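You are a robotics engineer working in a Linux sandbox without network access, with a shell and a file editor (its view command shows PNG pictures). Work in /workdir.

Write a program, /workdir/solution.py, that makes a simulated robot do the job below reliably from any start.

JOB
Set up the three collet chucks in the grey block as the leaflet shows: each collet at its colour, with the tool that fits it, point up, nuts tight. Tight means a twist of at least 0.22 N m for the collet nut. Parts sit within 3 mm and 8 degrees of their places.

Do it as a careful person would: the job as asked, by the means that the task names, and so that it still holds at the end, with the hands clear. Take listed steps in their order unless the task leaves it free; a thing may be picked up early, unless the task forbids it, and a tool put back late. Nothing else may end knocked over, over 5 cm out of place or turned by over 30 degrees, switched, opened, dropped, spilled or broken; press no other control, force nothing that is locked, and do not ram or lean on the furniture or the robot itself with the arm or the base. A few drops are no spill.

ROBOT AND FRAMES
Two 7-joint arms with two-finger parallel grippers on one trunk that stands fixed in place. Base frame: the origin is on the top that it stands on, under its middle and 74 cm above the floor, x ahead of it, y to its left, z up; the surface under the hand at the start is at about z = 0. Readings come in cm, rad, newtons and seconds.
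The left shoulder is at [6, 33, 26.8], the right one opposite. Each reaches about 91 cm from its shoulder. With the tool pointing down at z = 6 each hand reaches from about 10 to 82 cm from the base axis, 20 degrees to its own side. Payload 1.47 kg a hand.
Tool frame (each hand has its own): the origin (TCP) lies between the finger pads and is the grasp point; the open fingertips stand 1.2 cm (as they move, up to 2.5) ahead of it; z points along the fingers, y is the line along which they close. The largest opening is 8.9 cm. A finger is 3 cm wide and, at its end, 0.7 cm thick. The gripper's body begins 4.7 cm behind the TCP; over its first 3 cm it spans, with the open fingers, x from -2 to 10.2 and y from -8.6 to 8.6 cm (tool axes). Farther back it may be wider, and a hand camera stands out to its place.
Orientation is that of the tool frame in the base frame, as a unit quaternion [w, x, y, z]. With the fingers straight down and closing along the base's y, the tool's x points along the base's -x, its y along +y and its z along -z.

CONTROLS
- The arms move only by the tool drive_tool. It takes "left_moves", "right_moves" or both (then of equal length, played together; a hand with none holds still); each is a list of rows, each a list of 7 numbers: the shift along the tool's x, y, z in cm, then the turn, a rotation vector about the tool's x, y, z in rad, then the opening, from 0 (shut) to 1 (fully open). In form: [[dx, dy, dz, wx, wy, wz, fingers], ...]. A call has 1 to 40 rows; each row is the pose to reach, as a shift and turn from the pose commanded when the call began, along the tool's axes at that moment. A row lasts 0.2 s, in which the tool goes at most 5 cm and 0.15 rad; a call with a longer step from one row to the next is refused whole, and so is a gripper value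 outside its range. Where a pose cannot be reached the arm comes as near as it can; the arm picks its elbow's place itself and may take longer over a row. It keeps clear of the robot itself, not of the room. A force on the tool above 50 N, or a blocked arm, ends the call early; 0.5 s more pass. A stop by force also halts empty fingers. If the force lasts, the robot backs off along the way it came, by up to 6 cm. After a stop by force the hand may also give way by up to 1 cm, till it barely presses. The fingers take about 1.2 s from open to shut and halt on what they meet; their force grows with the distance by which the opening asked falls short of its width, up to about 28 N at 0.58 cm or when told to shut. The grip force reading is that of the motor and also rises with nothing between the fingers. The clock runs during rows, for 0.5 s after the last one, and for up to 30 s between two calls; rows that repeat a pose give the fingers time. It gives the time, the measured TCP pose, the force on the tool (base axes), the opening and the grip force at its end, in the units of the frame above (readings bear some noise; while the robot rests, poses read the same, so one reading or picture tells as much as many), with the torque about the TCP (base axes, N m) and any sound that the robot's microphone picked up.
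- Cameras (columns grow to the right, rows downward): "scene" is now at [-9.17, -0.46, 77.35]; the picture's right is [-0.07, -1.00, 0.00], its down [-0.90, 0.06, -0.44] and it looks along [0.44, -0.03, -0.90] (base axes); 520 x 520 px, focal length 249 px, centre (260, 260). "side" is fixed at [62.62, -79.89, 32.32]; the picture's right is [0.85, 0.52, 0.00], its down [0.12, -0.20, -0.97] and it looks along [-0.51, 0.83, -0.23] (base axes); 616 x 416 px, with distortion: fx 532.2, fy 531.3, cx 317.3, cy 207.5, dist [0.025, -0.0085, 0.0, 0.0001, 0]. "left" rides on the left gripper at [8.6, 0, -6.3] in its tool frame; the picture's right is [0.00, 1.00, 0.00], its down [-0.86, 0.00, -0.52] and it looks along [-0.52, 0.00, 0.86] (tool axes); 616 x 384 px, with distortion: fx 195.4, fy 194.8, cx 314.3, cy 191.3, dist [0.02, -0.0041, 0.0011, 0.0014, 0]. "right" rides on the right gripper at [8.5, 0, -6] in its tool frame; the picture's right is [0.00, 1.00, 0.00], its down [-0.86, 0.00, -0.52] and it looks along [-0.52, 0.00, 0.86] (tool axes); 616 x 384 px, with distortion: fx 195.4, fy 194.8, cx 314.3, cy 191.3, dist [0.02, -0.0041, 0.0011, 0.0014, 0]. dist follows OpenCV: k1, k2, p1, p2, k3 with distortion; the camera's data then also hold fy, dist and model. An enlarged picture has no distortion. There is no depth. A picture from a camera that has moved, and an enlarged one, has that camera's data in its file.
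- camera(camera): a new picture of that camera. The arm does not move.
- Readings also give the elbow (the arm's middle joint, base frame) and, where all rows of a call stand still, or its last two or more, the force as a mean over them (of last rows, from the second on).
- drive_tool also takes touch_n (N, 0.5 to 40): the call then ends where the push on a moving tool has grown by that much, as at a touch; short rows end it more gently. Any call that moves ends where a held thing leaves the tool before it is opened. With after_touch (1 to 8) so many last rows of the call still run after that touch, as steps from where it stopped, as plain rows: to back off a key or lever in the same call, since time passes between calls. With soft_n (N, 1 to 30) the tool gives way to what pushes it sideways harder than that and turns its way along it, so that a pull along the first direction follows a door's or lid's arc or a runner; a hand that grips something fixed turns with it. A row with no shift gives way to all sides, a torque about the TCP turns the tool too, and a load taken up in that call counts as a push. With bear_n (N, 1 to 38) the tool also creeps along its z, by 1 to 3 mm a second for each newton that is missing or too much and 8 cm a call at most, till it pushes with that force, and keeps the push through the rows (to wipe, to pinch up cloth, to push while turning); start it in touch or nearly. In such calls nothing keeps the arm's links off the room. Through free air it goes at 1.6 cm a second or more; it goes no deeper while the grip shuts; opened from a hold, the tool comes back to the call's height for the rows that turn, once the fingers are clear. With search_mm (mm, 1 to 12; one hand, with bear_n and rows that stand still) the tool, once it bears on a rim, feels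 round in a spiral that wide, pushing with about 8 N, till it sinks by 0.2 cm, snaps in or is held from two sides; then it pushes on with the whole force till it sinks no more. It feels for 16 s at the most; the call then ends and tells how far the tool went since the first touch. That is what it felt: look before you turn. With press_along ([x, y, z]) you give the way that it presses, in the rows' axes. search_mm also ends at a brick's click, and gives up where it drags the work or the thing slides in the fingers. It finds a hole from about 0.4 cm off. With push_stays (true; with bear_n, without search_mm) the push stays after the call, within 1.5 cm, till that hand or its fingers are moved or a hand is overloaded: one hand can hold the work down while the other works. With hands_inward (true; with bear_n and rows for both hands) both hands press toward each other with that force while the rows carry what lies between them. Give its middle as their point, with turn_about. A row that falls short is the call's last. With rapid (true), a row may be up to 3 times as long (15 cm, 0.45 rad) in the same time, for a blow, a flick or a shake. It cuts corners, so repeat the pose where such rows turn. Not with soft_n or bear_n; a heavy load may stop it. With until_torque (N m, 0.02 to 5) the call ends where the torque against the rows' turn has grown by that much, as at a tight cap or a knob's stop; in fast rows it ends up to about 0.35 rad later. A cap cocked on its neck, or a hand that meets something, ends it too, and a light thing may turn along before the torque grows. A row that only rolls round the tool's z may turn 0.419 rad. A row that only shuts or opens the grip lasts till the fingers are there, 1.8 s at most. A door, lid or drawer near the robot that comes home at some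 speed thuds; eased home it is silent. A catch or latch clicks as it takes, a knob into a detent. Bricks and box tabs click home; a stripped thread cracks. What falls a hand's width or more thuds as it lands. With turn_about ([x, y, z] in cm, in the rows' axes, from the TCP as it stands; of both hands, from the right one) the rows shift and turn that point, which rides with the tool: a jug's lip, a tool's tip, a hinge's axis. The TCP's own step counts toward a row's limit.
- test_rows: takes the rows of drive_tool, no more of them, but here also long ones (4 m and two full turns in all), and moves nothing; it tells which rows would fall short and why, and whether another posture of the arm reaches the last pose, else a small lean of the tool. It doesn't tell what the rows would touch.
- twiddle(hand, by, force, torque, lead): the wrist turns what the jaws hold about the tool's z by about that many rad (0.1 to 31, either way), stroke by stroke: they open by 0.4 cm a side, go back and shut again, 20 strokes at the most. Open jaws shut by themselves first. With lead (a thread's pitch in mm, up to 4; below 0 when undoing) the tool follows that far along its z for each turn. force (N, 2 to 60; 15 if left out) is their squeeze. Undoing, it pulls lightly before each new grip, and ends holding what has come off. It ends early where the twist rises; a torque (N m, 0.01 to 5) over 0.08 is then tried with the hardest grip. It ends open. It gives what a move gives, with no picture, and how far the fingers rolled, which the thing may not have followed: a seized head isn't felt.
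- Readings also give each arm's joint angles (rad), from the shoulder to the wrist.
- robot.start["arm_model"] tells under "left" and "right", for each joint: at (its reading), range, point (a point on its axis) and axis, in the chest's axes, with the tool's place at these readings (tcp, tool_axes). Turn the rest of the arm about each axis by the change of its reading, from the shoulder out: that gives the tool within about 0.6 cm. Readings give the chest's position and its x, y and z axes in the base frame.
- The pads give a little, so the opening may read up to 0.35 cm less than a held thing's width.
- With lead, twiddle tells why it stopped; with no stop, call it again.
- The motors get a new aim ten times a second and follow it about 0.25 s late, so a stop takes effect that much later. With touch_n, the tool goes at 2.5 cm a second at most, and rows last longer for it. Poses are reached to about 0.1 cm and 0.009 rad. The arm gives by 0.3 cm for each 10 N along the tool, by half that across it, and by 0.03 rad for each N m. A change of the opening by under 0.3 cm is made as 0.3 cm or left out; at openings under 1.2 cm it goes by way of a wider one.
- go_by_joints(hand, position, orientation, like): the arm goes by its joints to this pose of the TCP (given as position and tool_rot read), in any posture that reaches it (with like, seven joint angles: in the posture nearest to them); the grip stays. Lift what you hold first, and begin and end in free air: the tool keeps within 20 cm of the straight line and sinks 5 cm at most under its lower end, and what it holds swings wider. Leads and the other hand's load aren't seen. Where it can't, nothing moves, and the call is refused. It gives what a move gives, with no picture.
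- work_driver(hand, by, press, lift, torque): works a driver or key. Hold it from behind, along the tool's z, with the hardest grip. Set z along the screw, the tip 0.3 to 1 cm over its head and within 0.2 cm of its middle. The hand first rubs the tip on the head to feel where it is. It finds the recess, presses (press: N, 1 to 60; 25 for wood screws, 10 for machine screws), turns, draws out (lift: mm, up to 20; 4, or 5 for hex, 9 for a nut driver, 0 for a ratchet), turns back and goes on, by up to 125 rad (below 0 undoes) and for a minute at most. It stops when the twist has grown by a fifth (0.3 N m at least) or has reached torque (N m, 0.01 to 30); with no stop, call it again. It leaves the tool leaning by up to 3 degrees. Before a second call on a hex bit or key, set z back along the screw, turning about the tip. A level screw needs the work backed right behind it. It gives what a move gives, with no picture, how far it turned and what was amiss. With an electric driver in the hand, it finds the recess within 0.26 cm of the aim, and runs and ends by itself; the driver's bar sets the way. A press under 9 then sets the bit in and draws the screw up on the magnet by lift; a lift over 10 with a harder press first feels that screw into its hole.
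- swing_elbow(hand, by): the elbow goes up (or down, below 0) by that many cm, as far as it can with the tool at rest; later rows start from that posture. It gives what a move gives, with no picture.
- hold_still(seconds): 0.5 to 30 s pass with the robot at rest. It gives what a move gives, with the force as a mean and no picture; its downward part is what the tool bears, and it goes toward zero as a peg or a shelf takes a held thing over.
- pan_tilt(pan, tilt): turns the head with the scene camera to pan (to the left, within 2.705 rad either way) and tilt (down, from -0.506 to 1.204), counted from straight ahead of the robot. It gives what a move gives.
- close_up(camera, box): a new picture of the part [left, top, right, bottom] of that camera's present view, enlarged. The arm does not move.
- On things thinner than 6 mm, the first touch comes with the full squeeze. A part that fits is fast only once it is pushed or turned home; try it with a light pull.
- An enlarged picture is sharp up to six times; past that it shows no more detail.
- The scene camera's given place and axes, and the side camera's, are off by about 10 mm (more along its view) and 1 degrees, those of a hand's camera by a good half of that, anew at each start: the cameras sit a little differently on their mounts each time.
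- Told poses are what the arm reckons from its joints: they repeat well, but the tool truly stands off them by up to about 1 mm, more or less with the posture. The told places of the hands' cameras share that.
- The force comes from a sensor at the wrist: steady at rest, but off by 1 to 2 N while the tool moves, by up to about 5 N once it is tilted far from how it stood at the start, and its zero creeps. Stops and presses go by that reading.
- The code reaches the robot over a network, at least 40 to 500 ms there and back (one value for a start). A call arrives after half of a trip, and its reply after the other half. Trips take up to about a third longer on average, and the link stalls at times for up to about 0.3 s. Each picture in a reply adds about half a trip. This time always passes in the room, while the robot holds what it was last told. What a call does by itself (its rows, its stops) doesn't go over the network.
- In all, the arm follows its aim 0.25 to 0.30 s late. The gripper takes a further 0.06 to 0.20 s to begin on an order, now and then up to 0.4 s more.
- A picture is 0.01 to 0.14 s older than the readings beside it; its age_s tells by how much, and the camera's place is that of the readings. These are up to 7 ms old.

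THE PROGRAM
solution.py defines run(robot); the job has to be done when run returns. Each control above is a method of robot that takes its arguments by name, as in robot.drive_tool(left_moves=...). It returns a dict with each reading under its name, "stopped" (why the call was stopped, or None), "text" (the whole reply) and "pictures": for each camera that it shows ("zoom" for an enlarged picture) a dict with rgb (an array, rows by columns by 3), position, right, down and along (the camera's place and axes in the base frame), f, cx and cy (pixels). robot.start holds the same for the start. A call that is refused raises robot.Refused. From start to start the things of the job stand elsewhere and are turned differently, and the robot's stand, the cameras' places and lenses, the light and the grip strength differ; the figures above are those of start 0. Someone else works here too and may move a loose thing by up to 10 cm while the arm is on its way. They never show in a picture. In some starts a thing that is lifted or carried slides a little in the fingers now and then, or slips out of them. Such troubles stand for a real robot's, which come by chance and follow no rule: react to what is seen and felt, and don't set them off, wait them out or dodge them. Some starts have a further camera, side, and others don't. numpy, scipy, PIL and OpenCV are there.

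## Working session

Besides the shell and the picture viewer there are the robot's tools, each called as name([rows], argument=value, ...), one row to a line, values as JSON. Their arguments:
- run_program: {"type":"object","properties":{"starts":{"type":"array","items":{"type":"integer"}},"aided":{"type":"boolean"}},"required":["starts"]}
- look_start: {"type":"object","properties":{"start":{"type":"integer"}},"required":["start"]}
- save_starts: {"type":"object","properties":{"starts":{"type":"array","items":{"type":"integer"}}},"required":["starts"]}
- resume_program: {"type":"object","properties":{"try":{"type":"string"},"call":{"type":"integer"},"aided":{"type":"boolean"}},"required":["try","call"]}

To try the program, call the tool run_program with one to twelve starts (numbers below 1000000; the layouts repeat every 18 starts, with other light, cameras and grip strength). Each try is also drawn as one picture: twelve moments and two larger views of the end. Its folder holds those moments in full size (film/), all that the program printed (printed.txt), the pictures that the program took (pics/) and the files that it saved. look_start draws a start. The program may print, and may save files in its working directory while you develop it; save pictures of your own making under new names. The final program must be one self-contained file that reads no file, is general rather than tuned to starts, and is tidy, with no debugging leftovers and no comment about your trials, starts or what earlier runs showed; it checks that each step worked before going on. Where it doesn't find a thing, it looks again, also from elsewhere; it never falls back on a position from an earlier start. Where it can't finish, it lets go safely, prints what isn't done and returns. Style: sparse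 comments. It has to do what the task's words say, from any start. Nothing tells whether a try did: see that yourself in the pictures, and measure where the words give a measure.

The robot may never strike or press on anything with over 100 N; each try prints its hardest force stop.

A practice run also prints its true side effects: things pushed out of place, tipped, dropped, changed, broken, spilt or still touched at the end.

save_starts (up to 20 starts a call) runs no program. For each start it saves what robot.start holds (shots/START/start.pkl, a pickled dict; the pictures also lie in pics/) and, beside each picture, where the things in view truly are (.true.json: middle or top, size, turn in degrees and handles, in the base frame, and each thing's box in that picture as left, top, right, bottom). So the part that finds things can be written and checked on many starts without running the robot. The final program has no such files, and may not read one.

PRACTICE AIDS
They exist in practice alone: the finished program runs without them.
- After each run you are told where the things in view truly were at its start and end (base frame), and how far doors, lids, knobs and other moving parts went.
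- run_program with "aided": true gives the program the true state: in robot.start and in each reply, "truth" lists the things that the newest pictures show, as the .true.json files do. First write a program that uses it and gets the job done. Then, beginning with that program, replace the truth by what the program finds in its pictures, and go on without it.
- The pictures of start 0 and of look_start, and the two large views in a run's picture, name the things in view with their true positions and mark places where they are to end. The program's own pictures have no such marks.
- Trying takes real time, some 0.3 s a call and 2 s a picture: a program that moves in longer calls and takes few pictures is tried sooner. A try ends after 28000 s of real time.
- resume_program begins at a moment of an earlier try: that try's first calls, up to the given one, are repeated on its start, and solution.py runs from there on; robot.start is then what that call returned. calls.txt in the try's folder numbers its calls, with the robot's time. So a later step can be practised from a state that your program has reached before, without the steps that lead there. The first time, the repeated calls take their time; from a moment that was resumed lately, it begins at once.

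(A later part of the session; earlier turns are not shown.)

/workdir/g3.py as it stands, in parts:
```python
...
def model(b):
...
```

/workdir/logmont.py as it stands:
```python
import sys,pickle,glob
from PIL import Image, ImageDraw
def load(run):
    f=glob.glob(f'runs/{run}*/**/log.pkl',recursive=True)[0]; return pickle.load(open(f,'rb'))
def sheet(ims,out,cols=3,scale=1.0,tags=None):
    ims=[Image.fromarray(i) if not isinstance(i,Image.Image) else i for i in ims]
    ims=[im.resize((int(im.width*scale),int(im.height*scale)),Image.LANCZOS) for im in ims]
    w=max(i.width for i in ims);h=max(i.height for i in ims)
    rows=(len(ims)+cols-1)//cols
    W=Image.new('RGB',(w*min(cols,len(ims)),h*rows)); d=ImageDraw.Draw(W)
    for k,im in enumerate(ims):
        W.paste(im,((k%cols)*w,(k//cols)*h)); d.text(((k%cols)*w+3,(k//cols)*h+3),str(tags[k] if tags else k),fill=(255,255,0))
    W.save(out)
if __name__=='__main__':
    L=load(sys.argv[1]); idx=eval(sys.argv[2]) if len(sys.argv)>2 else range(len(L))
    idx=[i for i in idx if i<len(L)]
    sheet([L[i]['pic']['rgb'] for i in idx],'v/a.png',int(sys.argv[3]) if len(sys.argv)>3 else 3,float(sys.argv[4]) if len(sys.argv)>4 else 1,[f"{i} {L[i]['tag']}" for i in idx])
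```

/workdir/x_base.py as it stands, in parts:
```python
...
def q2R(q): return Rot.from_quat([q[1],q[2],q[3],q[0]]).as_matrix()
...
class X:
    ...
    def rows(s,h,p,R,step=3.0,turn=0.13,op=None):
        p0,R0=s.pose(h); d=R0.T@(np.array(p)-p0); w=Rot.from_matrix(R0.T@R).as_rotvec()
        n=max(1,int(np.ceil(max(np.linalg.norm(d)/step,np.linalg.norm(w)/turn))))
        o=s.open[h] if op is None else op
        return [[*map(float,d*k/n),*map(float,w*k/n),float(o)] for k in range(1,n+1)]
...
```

View /workdir/v/a.png

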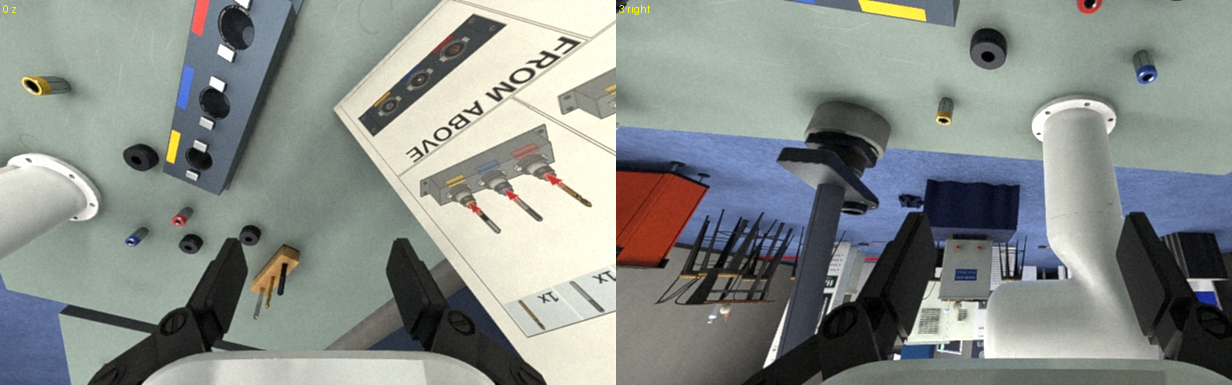

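```bash
cd /workdir; python3 -c "
import pickle
from x_base import *
for s in range(0,18,2):
    d=pickle.load(open(f'shots/{s}/start.pkl','rb')); o=[]
    for h in('left','right'):
        R=q2R(d[h+'_tool_rot']);p=d['pictures'][h]; o+=[R.T@(p['position']-d[h+'_position']),R.T@p['along']]
    print(s,*o,d['pictures']['scene']['position'])
"
mkdir -p src; cat > src/a_geom.py <<'E'
"""Sets up the three collet chucks in the grey block: chucks, collets, tools, nuts (cm, rad, N)."""
import itertools

import cv2
import numpy as np
from scipy.ndimage import gaussian_filter1d
from scipy.optimize import least_squares
from scipy.spatial.transform import Rotation


class Trouble(Exception):
    """A step did not work out."""


# ---------------------------------------------------------------- poses and solids

X, Y, Z = np.eye(3)
rad = np.radians
norm = np.linalg.norm


def unit(v):
    return v / np.maximum(norm(v, axis=-1, keepdims=True), 1e-9)


def wrap(angle, period=2 * np.pi):
    return (angle + period / 2) % period - period / 2


def rot(vector):
    return Rotation.from_rotvec(vector).as_matrix()


def rotvec(matrix):
    return Rotation.from_matrix(matrix).as_rotvec()


def pose(at=(0, 0, 0), turn=np.eye(3)):
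    T = np.eye(4)
    T[:3, :3], T[:3, 3] = turn, at
    return T


def inverse(T):
    return pose(-T[:3, 3] @ T[:3, :3], T[:3, :3].T)


def apply(T, points):
    return np.asarray(points, float) @ T[:3, :3].T + T[:3, 3]


def shifted(T, by):
    return pose(T[:3, 3] + by, T[:3, :3])


def turned(T, vector, about):
    R = rot(vector)
    return pose(about + R @ (T[:3, 3] - about), R @ T[:3, :3])


def swing(a, b):
    """The shortest rotation vector that takes direction a to direction b."""
    normal = np.cross(a, b)
    return (unit(normal) if norm(normal) > 1e-6 else unit(np.cross(a, X + 2 * Y))) * np.arctan2(norm(normal), a @ b)


def angle_between(a, b):
    return np.arccos(np.clip(unit(a) @ unit(b), -1, 1))


def bearing(v):
    return np.arctan2(v[1], v[0])


def heading(angle):
    return np.array([np.cos(angle), np.sin(angle), 0])


def facing(yaw, pitch=0):
    """Fingers down, the camera looking towards yaw; a positive pitch raises the camera's side."""
    return rot(Z * yaw) @ np.diag([-1.0, 1, -1]) @ rot(Y * pitch)


def between(A, B, step, turn):
    """Poses along the straight way from A (left out) to B."""
    shift, spin = B[:3, 3] - A[:3, 3], rotvec(A[:3, :3].T @ B[:3, :3])
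    n = max(1, int(np.ceil(max(norm(shift) / step, norm(spin) / turn))))
    return [pose(A[:3, 3] + shift * k / n, A[:3, :3] @ rot(spin * k / n)) for k in range(1, n + 1)]


class Solid:
    """A box (three half sizes) or a cylinder (radius, half length) to keep clear of."""

    def __init__(self, T, half, slack=0.0):
        self.T, self.back, self.half, self.slack = T, inverse(T), np.array(half, float), slack

    @classmethod
    def rod(cls, a, b, radius, slack=0.0):
        a, b = np.array(a, float), np.array(b, float)
        return cls(pose((a + b) / 2, rot(swing(Z, unit(b - a)))), (radius, norm(b - a) / 2), slack)

    def distance(self, points):
        p = np.abs(apply(self.back, points))
        if len(self.half) == 2:
            p = np.stack([np.hypot(p[..., 0], p[..., 1]), p[..., 2]], -1)
        p -= self.half
        return norm(np.maximum(p, 0), axis=-1) + np.minimum(p.max(-1), 0) - self.slack


def clearance(centres, radii, solids):
    """The smallest gap between balls (..., n, 3) and the solids, for each leading index."""
    gap = np.full(centres.shape[:-2], 20.0)
    flat = centres.reshape(-1, 3)
    sizes = np.broadcast_to(radii, centres.shape[:-1]).ravel()
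    for solid in solids:
        near = np.flatnonzero(norm(flat - solid.T[:3, 3], axis=1) - sizes < norm(solid.half) + solid.slack + 5)
        if len(near):
            gaps = np.full(len(flat), 20.0)
            gaps[near] = solid.distance(flat[near]) - sizes[near]
            gap = np.minimum(gap, gaps.reshape(centres.shape[:-1]).min(-1))
    return gap
E
cat > src/b_kin.py <<'E'


# ---------------------------------------------------------------- the robot's shape

OPENING = 8.88
CAMERA_POLE = [Solid.rod((0, 0, 0), (0, 0, 8), 6.5), Solid(pose((0.5, 0, 9.5)), (8.5, 3, 2.5)),
               Solid.rod((3, 0, 10), (-9, 0, 75), 3.0)]


def tip_reach(width):
    """How far the fingertips stand ahead of the TCP at this opening."""
    return np.sqrt(5.5 ** 2 - (width / 2 - 0.9) ** 2) - 2.99


def gripper_balls(width):
    """Rows of x, y, z, radius in the tool frame that fill the fingers, the body and the camera."""
    tip, pad = tip_reach(width), width / 2
    lever = np.arccos((pad - 0.9) / 5.5) - 0.55
    knuckle = np.array([3.5 + 4.4 * np.cos(lever), -9.1 + 4.4 * np.sin(lever)])
    hinge = np.array([pad + 2.6, tip - 6.1])
    side = [(x, pad + 0.35, tip - z, 0.35) for x in (-1.15, -0.4, 0.4, 1.15) for z in (0.35, 1.0)]
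    side += [(x, pad + 0.55, tip - z, 0.55) for x in (-0.95, 0, 0.95) for z in (1.9, 2.8, 3.6)]
    side += [(0, pad + 1.2, tip - 4.6, 1.1), (0, *hinge, 1.2), (0, *knuckle, 1.1), (0, *(knuckle + hinge) / 2, 1.1),
             (0, *(knuckle + (3.5, -9.1)) / 2, 1.2), (0, 3, -6.7, 2.1), (0, 2.2, -9.5, 3.0), (0, 0.8, -13, 4.0)]
    middle = [(0, 0, -6.7, 2.1), (-3.8, 0, -10.5, 1.8), (9.2, 0, -7.0, 2.3), (6.3, 0, -9.5, 1.4), (0, 0, -17, 4.4)]
    return np.array(side + [(x, -y, z, r) for x, y, z, r in side] + middle)


class Chain:
    """Kinematics of one arm; every method takes many postures (rows of joint angles) at once."""

    def __init__(self, model, chest):
        self.zero = np.array(model["at"])
        self.low, self.high = np.array(model["range"]).T
        self.points, self.axes = apply(chest, model["point"]), np.array(model["axis"]) @ chest[:3, :3].T
        self.axes = unit(self.axes)
        self.tool = chest @ pose(model["tcp"], Rotation.from_matrix(np.transpose(model["tool_axes"])).as_matrix())
        self.cross = np.array([np.cross(np.eye(3), a) for a in self.axes])
        shoulder, upper, elbow, wrist = self.points[[1, 2, 3, 5]]
        bend = wrist + self.axes[4] * ((elbow - wrist) @ self.axes[4])
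        neck = self.tool[:3, 3] - 24.7 * self.tool[:3, 2]
        balls = [(2, upper, 6.0), (2, (shoulder + 2 * upper) / 3, 5.5), (3, elbow, 7.0)]
        balls += [(4, bend + (wrist - bend) * k, 5.0) for k in (0.15, 0.35, 0.55, 0.75)]
        balls += [(4, wrist, 5.5), (5, neck, 5.5), (5, (neck + wrist) / 2, 5.5), (5, neck + 4 * self.tool[:3, 2], 4.8)]
        self.link, self.centres, self.radii = (np.array(c) for c in zip(*balls))
        self.base = shoulder * (1, 1, 0)
        self.column = [Solid.rod(self.base, self.base + Z, 6.4), Solid.rod(self.base, shoulder + 4 * Z, 4.7),
                       Solid(pose(self.base + (-7.5, 0, 3)), (3.5, 2.5, 3))]

    def links(self, q):
        R, t = np.broadcast_to(np.eye(3), (len(q), 3, 3)), np.zeros((len(q), 3))
        sin, cos = np.sin(q - self.zero)[..., None, None], np.cos(q - self.zero)[..., None, None]
        turns, shifts = [], []
        for j, (K, point) in enumerate(zip(self.cross, self.points)):
            joint = np.eye(3) + sin[:, j] * K + (1 - cos[:, j]) * (K @ K)
            t = t + R @ point
            R = R @ joint
            t = t - R @ point
            turns.append(R)
            shifts.append(t)
        return np.stack(turns, 1), np.stack(shifts, 1)

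    def tools(self, q, links=None):
        R, t = links or self.links(q)
        T = np.tile(np.eye(4), (len(q), 1, 1))
        T[:, :3, :3], T[:, :3, 3] = R[:, 6] @ self.tool[:3, :3], R[:, 6] @ self.tool[:3, 3] + t[:, 6]
        return T

    def balls(self, q):
        R, t = self.links(q)
        return np.einsum("bkij,kj->bki", R[:, self.link], self.centres) + t[:, self.link]

    def solve(self, q, goals, rounds):
        """Least-motion inverse kinematics. Gives the postures and what they miss the goals by."""
        for k in range(rounds + 1):
            R, t = self.links(q)
            T = self.tools(q, (R, t))
            miss = np.hstack([(goals[..., :3, 3] - T[:, :3, 3]) / 20,
                              rotvec(goals[..., :3, :3] @ T[:, :3, :3].transpose(0, 2, 1))])
            if k == rounds:
                return q, 20 * norm(miss, axis=1)
            axes = np.einsum("bkij,kj->bki", R, self.axes)
            levers = T[:, None, :3, 3] - np.einsum("bkij,kj->bki", R, self.points) - t
            J = np.concatenate([np.cross(axes, levers) / 20, axes], 2)
            step = (J @ np.linalg.solve(J.transpose(0, 2, 1) @ J + 0.002 * np.eye(6), miss[..., None]))[..., 0]
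            q = np.clip(q + step / np.maximum(1, np.abs(step).max(1, keepdims=True) / 0.5), self.low, self.high)

    def margin(self, q):
        return np.minimum(q - self.low, self.high - q).min(-1)

    def seeds(self, goal):
        """Starting postures: elbow up and swung to either side, wrist both ways."""
        azimuth = bearing(goal[:3, 3] - 20 * goal[:3, 2] - self.base) * np.sign(self.axes[0, 2])
        same_way = np.sign(self.axes[0, 2] * self.axes[2, 2])
        return np.clip([(azimuth + elbow, -0.2, -elbow * same_way, 2.2, flip, bend, spin)
                        for elbow in (0, -0.8, 0.8) for flip, bend in ((0, 1.2), (2.2, -0.8), (-2.2, -0.8))
                        for spin in (-2, 0, 2)], self.low, self.high)
E
cat > g4.py <<'E'
exec(open('src/a_geom.py').read()+open('src/b_kin.py').read())
import pickle,time
from logmont import *
np.set_printoptions(precision=2,suppress=True,linewidth=150)
d=pickle.load(open('shots/0/start.pkl','rb'))
ch={h:Chain(d['arm_model'][h],pose(d['chest position'])) for h in('left','right')}
c=ch['right']
print(c.tools(np.array([[0.627, -0.089, 0.058, 2.162, 0.005, 1.066, -1.408],[-0.394, -0.548, -0.646, 2.377, -0.34, 1.236, -1.372]]))[:,:3,3])
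def draw(p,balls,solids):
    im=cv2.resize(p['rgb'],None,fx=1.5,fy=1.5); A=np.array([p['right'],p['down'],p['along']])
    def pr(P):
        v=(np.array(P)-p['position'])@A.T; return 1.5*(np.array([p['cx'],p['cy']])+p['f']*v[...,:2]/v[...,2:]),v[...,2]
    for b in balls:
        u,z=pr(b[:3])
        if z>5: cv2.circle(im,tuple(u.astype(int).tolist()),int(1.5*p['f']*b[3]/z),(0,255,0))
    for s in solids:
        if len(s.half)==3: P=np.array(list(itertools.product((-1,1),repeat=3)))*s.half
        else: P=np.array([[s.half[0]*np.cos(a),s.half[0]*np.sin(a),z*s.half[1]] for a in np.arange(0,6.3,.3) for z in(-1,1)])
        u,z=pr(apply(s.T,P))
        if z.min()>1: cv2.polylines(im,[cv2.convexHull(u.astype('i4'))],True,(255,0,0))
    return im
def allballs(r,w=8.88):
    out=[]
    for h in ch:
        q=np.array([r[h+'_joint angles']]); out+=list(np.c_[ch[h].balls(q)[0],ch[h].radii]); g=gripper_balls(r[h+'_width']); out+=list(np.c_[apply(ch[h].tools(q)[0],g[:,:3]),g[:,3]])
    return out
S=CAMERA_POLE+ch['left'].column+c.column
L=load('006'); L7=load('007')
ims=[draw(d['pictures']['scene'],allballs(d),S)[100:676],draw(d['pictures']['side'],allballs(d),S),draw(L7[3]['pic'],[],S)]+[draw(L[i]['pic'],allballs(L[i]['r'])[66:],S) for i in(0,1,2)]
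sheet(ims,'v/a.png',2)
E
python3 g4.py
```

```text
0 [ 8.637 -0.073 -6.417] [-0.517  0.001  0.856] [ 8.5   -0.103 -6.   ] [-0.518  0.     0.855] [-9.17 -0.46 77.35]
2 [ 8.57  -0.026 -6.38 ] [-0.519  0.001  0.855] [ 8.5   0.   -6.28] [-0.519  0.     0.855] [-8.99 -2.33 77.82]
4 [ 8.55   0.058 -6.4  ] [-0.517  0.001  0.856] [ 8.51  0.09 -6.21] [-0.517  0.001  0.856] [-8.94 -3.15 78.15]
6 [ 8.59   0.057 -6.39 ] [-0.517 -0.002  0.856] [ 8.61  0.1  -6.25] [-0.517 -0.001  0.856] [-9.51 -1.35 77.17]
8 [ 8.56  -0.053 -6.4  ] [-0.516 -0.001  0.856] [ 8.51  -0.055 -6.26 ] [-0.517  0.     0.856] [-8.1  -1.8  78.56]
10 [ 8.64  -0.023 -6.41 ] [-0.518  0.001  0.856] [ 8.7   -0.067 -6.28 ] [-0.518  0.003  0.855] [-9.47  0.32 77.1 ]
12 [ 8.62   0.057 -6.4  ] [-0.516 -0.     0.856] [ 8.643  0.11  -6.273] [-0.517  0.     0.856] [-8.64 -1.17 77.87]
14 [ 8.647  0.037 -6.427] [-0.516 -0.002  0.856] [ 8.75  0.06 -6.24] [-0.517 -0.001  0.856] [-8.46 -1.17 78.06]
16 [ 8.617  0.07  -6.377] [-0.516  0.001  0.856] [ 8.66  0.06 -6.27] [-0.517  0.     0.856] [-8.58 -1.11 77.93]
[[ 40.05  -5.1   22.09]
 [ 19.95 -65.    24.99]]
```

View /workdir/v/a.png

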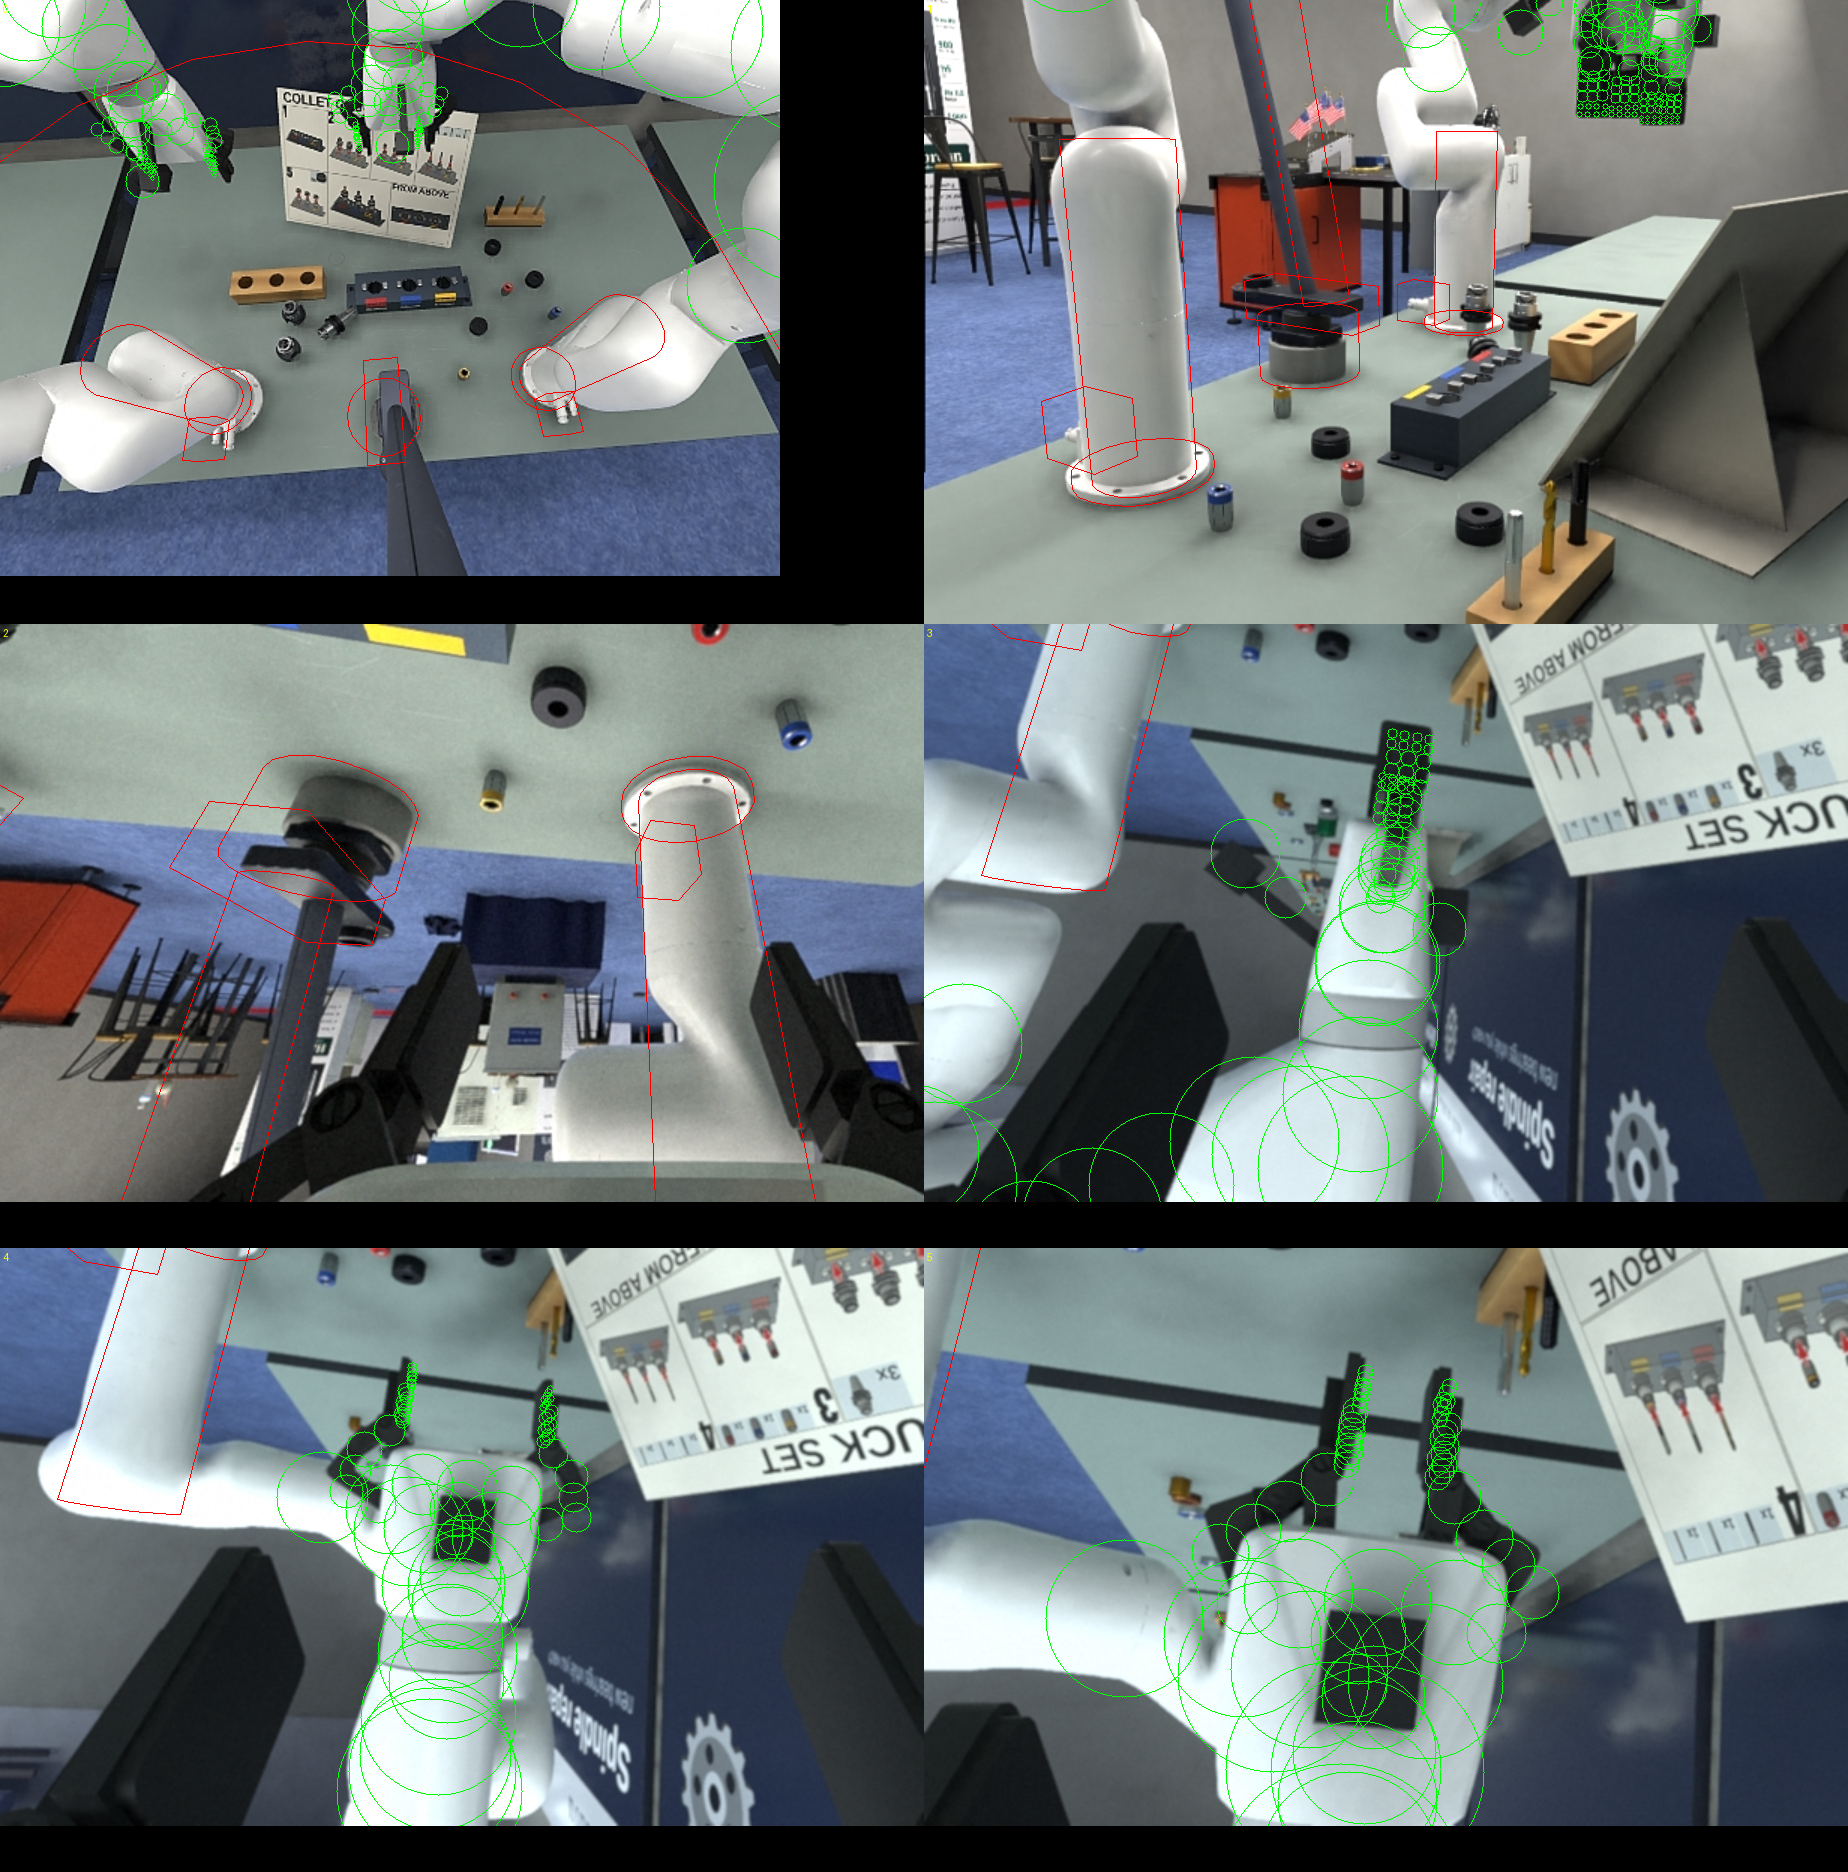

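```bash
cd /workdir; python3 - <<'E'
import re
s=open('src/b_kin.py').read()
a=s.index('CAMERA_POLE'); b=s.index('def tip_reach')
s=s[:a]+'''

def camera_pole(pan):
    T = pose(turn=rot(Z * pan))
    return [Solid.rod((0, 0, 0), (0, 0, 8), 5.2), Solid(T @ pose((0, 0, 9.5)), (8.5, 2.8, 1.8)),
            Solid.rod(*apply(T, [(1.5, 0, 10), (-9, 0, 75)]), 2.5)]


'''+s[b:]
s=s.replace("(9.2, 0, -7.0, 2.3), (6.3, 0, -9.5, 1.4)","(9.0, 0, -7.0, 2.3), (6.3, 0, -9.5, 1.4)")
open('src/b_kin.py','w').write(s)
E
cat > g5.py <<'E'
exec(open('src/a_geom.py').read()+open('src/b_kin.py').read())
import pickle,time
np.set_printoptions(precision=2,suppress=True,linewidth=150)
d=pickle.load(open('shots/0/start.pkl','rb'))
c=Chain(d['arm_model']['right'],pose(d['chest position']))
o=pickle.load(open('runs/004_start0/reach.pkl','rb'))
g=gripper_balls(3.6); t0=time.time(); rows=[]
for r,p,y,t in o:
    T=pose((6+r,-33,3.2),facing(rad(y),rad(p))); q,e=c.solve(c.seeds(T),T,40); q=q[e<.1]
    code='Y' if 'every row' in t else '.' if 'no clear' in t else 'p'
    G=apply(T,g[:,:3]); gc=clearance(G[None],g[:,3],c.column)[0]; w=np.argmin(np.min([s.distance(G) for s in c.column],0)-g[:,3])
    if len(q):
        B=c.balls(q); ac=clearance(B[:,4:],c.radii[4:],c.column); k=np.argmax(np.minimum(ac,c.margin(q)*20)); rows.append((code,r,p,y,round(gc,1),g[w,:3],round(ac[k],1),c.margin(q)[k].round(2),q[k],(G[:,2]-g[:,3]).min().round(1)))
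    else: rows.append((code,r,p,y,round(gc,1),g[w,:3],-99,0,0,0))
print(time.time()-t0)
print('reachable, tightest'); 
for x in sorted([x for x in rows if x[0]!='.'],key=lambda x:x[4])[:10]: print(*x)
for x in sorted([x for x in rows if x[0]!='.'],key=lambda x:x[6])[:8]: print(*x)
print('unreachable, loosest')
for x in sorted([x for x in rows if x[0]=='.'],key=lambda x:-min(x[4],x[6]))[:22]: print(*x)
E
python3 g5.py
```

```text
5.147989988327026
reachable, tightest
Y 13 30 0 1.7 [ 9.  0. -7.] 13.9 0.54 [-2.21 -0.69  2.03  2.56 -2.52 -0.93 -0.8 ] 0.5
Y 10.5 45 0 2.1 [ 9.  0. -7.] 15.7 0.52 [-2.31 -0.9   2.17  2.46 -2.53 -1.1  -0.8 ] 0.6
Y 16 15 0 2.1 [ 9.  0. -7.] 11.9 0.49 [-2.02 -0.51  1.81  2.66 -2.48 -0.75 -0.83] 0.5
Y 10.5 -30 -180 2.2 [-1.15  2.15  2.09] 11.4 0.48 [-2.07 -0.8   1.87  2.68 -2.39 -0.97  2.15] 0.5
p 16 0 -30 2.4 [ 9.  0. -7.] 5.8 0.31 [-1.22 -0.19  1.04  2.84 -2.74 -0.43 -0.02] 0.8
p 16 0 30 2.4 [ 9.  0. -7.] 5.8 0.31 [ 1.22 -0.19 -1.04  2.84  2.74 -0.43  0.03] 0.8
Y 13 30 -30 2.5 [ 9.  0. -7.] 13.1 0.56 [ 0.56  0.57 -0.98  2.6  -2.5  -0.9  -0.53] 0.5
Y 13 30 30 2.5 [ 9.  0. -7.] 13.1 0.56 [-0.56  0.57  0.98  2.6   2.5  -0.9   0.53] 0.5
p 13 0 -180 2.7 [ -3.8   0.  -10.5] 2.8 0.17 [-1.23 -0.38  0.9   2.99 -2.47 -0.49  2.16] 0.8
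Y 19 0 0 3.0 [ 9.  0. -7.] 8.8 0.36 [-1.69 -0.39  1.41  2.8  -2.34 -0.55 -1.01] 0.8
p 16 15 -150 3.3 [  0.   0. -17.] 0.8 0.04 [ 0.22 -0.31 -0.62  2.99 -3.01 -0.25  2.1 ] 0.5
p 16 15 150 3.3 [  0.   0. -17.] 0.8 0.06 [-0.59 -0.42  0.63  3.02 -2.72 -0.26 -2.99] 0.5
p 19 15 -180 5.5 [  0.   0. -17.] 2.4 0.18 [-0.37 -0.26  0.08  2.98 -2.63 -0.2   2.36] 0.5
p 13 0 -180 2.7 [ -3.8   0.  -10.5] 2.8 0.17 [-1.23 -0.38  0.9   2.99 -2.47 -0.49  2.16] 0.8
p 13 0 -150 3.4 [ -3.8   0.  -10.5] 2.8 0.2 [-1.03 -0.29  0.78  2.96 -2.65 -0.44  1.9 ] 0.8
p 13 0 150 3.4 [ -3.8   0.  -10.5] 2.8 0.14 [-1.34 -0.46  0.96  3.01 -2.35 -0.54  2.53] 0.8
p 19 15 -150 6.3 [  0.   0. -17.] 3.7 0.19 [-0.23 -0.17 -0.35  2.97 -2.43 -0.27  1.35] 0.5
p 19 15 150 6.3 [  0.   0. -17.] 3.7 0.19 [ 0.23 -0.17  0.36  2.97  2.43 -0.27 -1.35] 0.5
unreachable, loosest
. 16 45 -120 2.7 [ 0.   -6.38 -5.78] 5.9 0.36 [-1.83  0.54  0.46  2.8  -2.59 -0.53  0.17] 0.6
. 16 45 120 2.7 [ 0.    6.38 -5.78] 5.9 0.36 [ 1.83  0.54 -0.46  2.8   2.59 -0.53 -0.17] 0.6
. 10.5 60 0 2.5 [0.4  2.15 2.09] 20.0 0.51 [ 1.82 -0.79 -1.99  2.61 -0.56  1.49 -2.54] 0.8
. 13 60 -90 2.5 [ 0.   -6.38 -5.78] 12.7 0.59 [-0.83  0.8  -0.29  2.51 -2.47 -1.04 -0.29] 0.8
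. 13 60 90 2.5 [ 0.    6.38 -5.78] 12.7 0.59 [ 0.83  0.8   0.29  2.51  2.47 -1.04  0.29] 0.8
. 13 0 -120 2.3 [ 0.   -6.38 -5.78] 2.8 0.16 [-0.63 -0.2   0.5   2.93 -2.89 -0.4   1.73] 0.8
. 13 0 -60 2.3 [ 0.   -6.38 -5.78] 2.8 0.22 [-0.76 -0.22  0.59  2.93 -2.83 -0.41  0.59] 0.8
. 13 0 60 2.3 [ 0.    6.38 -5.78] 2.8 0.21 [-0.74 -0.22  0.58  2.93 -2.84 -0.41 -1.5 ] 0.8
. 13 0 120 2.3 [ 0.    6.38 -5.78] 2.8 0.17 [-0.66 -0.2   0.52  2.93 -2.88 -0.4  -2.48] 0.8
. 16 60 -120 2.3 [ 0.   -6.38 -5.78] 7.6 0.48 [-1.73  0.8   0.24  2.65 -2.57 -0.7  -0.02] 0.8
. 16 60 120 2.3 [ 0.    6.38 -5.78] 7.5 0.48 [ 1.73  0.8  -0.24  2.65  2.57 -0.7   0.02] 0.8
. 13 45 -90 2.0 [ 0.   -6.38 -5.78] 10.1 0.51 [-0.93  0.52 -0.14  2.65 -2.55 -0.8  -0.1 ] 0.6
. 13 45 90 2.0 [ 0.    6.38 -5.78] 10.1 0.51 [ 0.93  0.52  0.14  2.65  2.55 -0.8   0.1 ] 0.6
. 10.5 60 -30 1.6 [-0.4  -2.15  2.09] 20.0 0.5 [ 1.43 -0.78 -1.99  2.66 -0.46  1.37 -2.47] 0.8
. 10.5 60 30 1.6 [-0.4   2.15  2.09] 20.0 0.5 [-1.43 -0.78  1.99  2.66  0.46  1.37  2.47] 0.8
. 10.5 45 -30 1.5 [ 0.4  -2.15  2.09] 14.8 0.54 [ 0.38  0.79 -0.83  2.49 -2.51 -1.08 -0.6 ] 0.6
. 10.5 45 30 1.5 [0.4  2.15 2.09] 14.8 0.54 [-0.38  0.79  0.83  2.49  2.51 -1.08  0.6 ] 0.6
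. 10.5 45 -60 1.4 [ 0.4  -2.15  2.09] 12.4 0.56 [ 0.    0.72 -0.79  2.6  -2.41 -1.04 -0.53] 0.6
. 10.5 45 60 1.4 [0.4  2.15 2.09] 12.4 0.56 [-0.    0.72  0.79  2.6   2.41 -1.04  0.53] 0.6
. 13 -30 -90 1.4 [ 0.   -6.38 -5.78] 7.1 0.35 [-1.13 -0.69  1.75  2.78 -2.7  -0.58  1.71] 0.5
. 13 -30 90 1.4 [ 0.    6.38 -5.78] 7.1 0.35 [ 1.13 -0.69 -1.75  2.78  2.7  -0.59 -1.71] 0.5
. 13 30 -90 1.4 [ 0.   -6.38 -5.78] 7.1 0.37 [-1.09  0.24  0.16  2.79 -2.65 -0.6   0.18] 0.5
```

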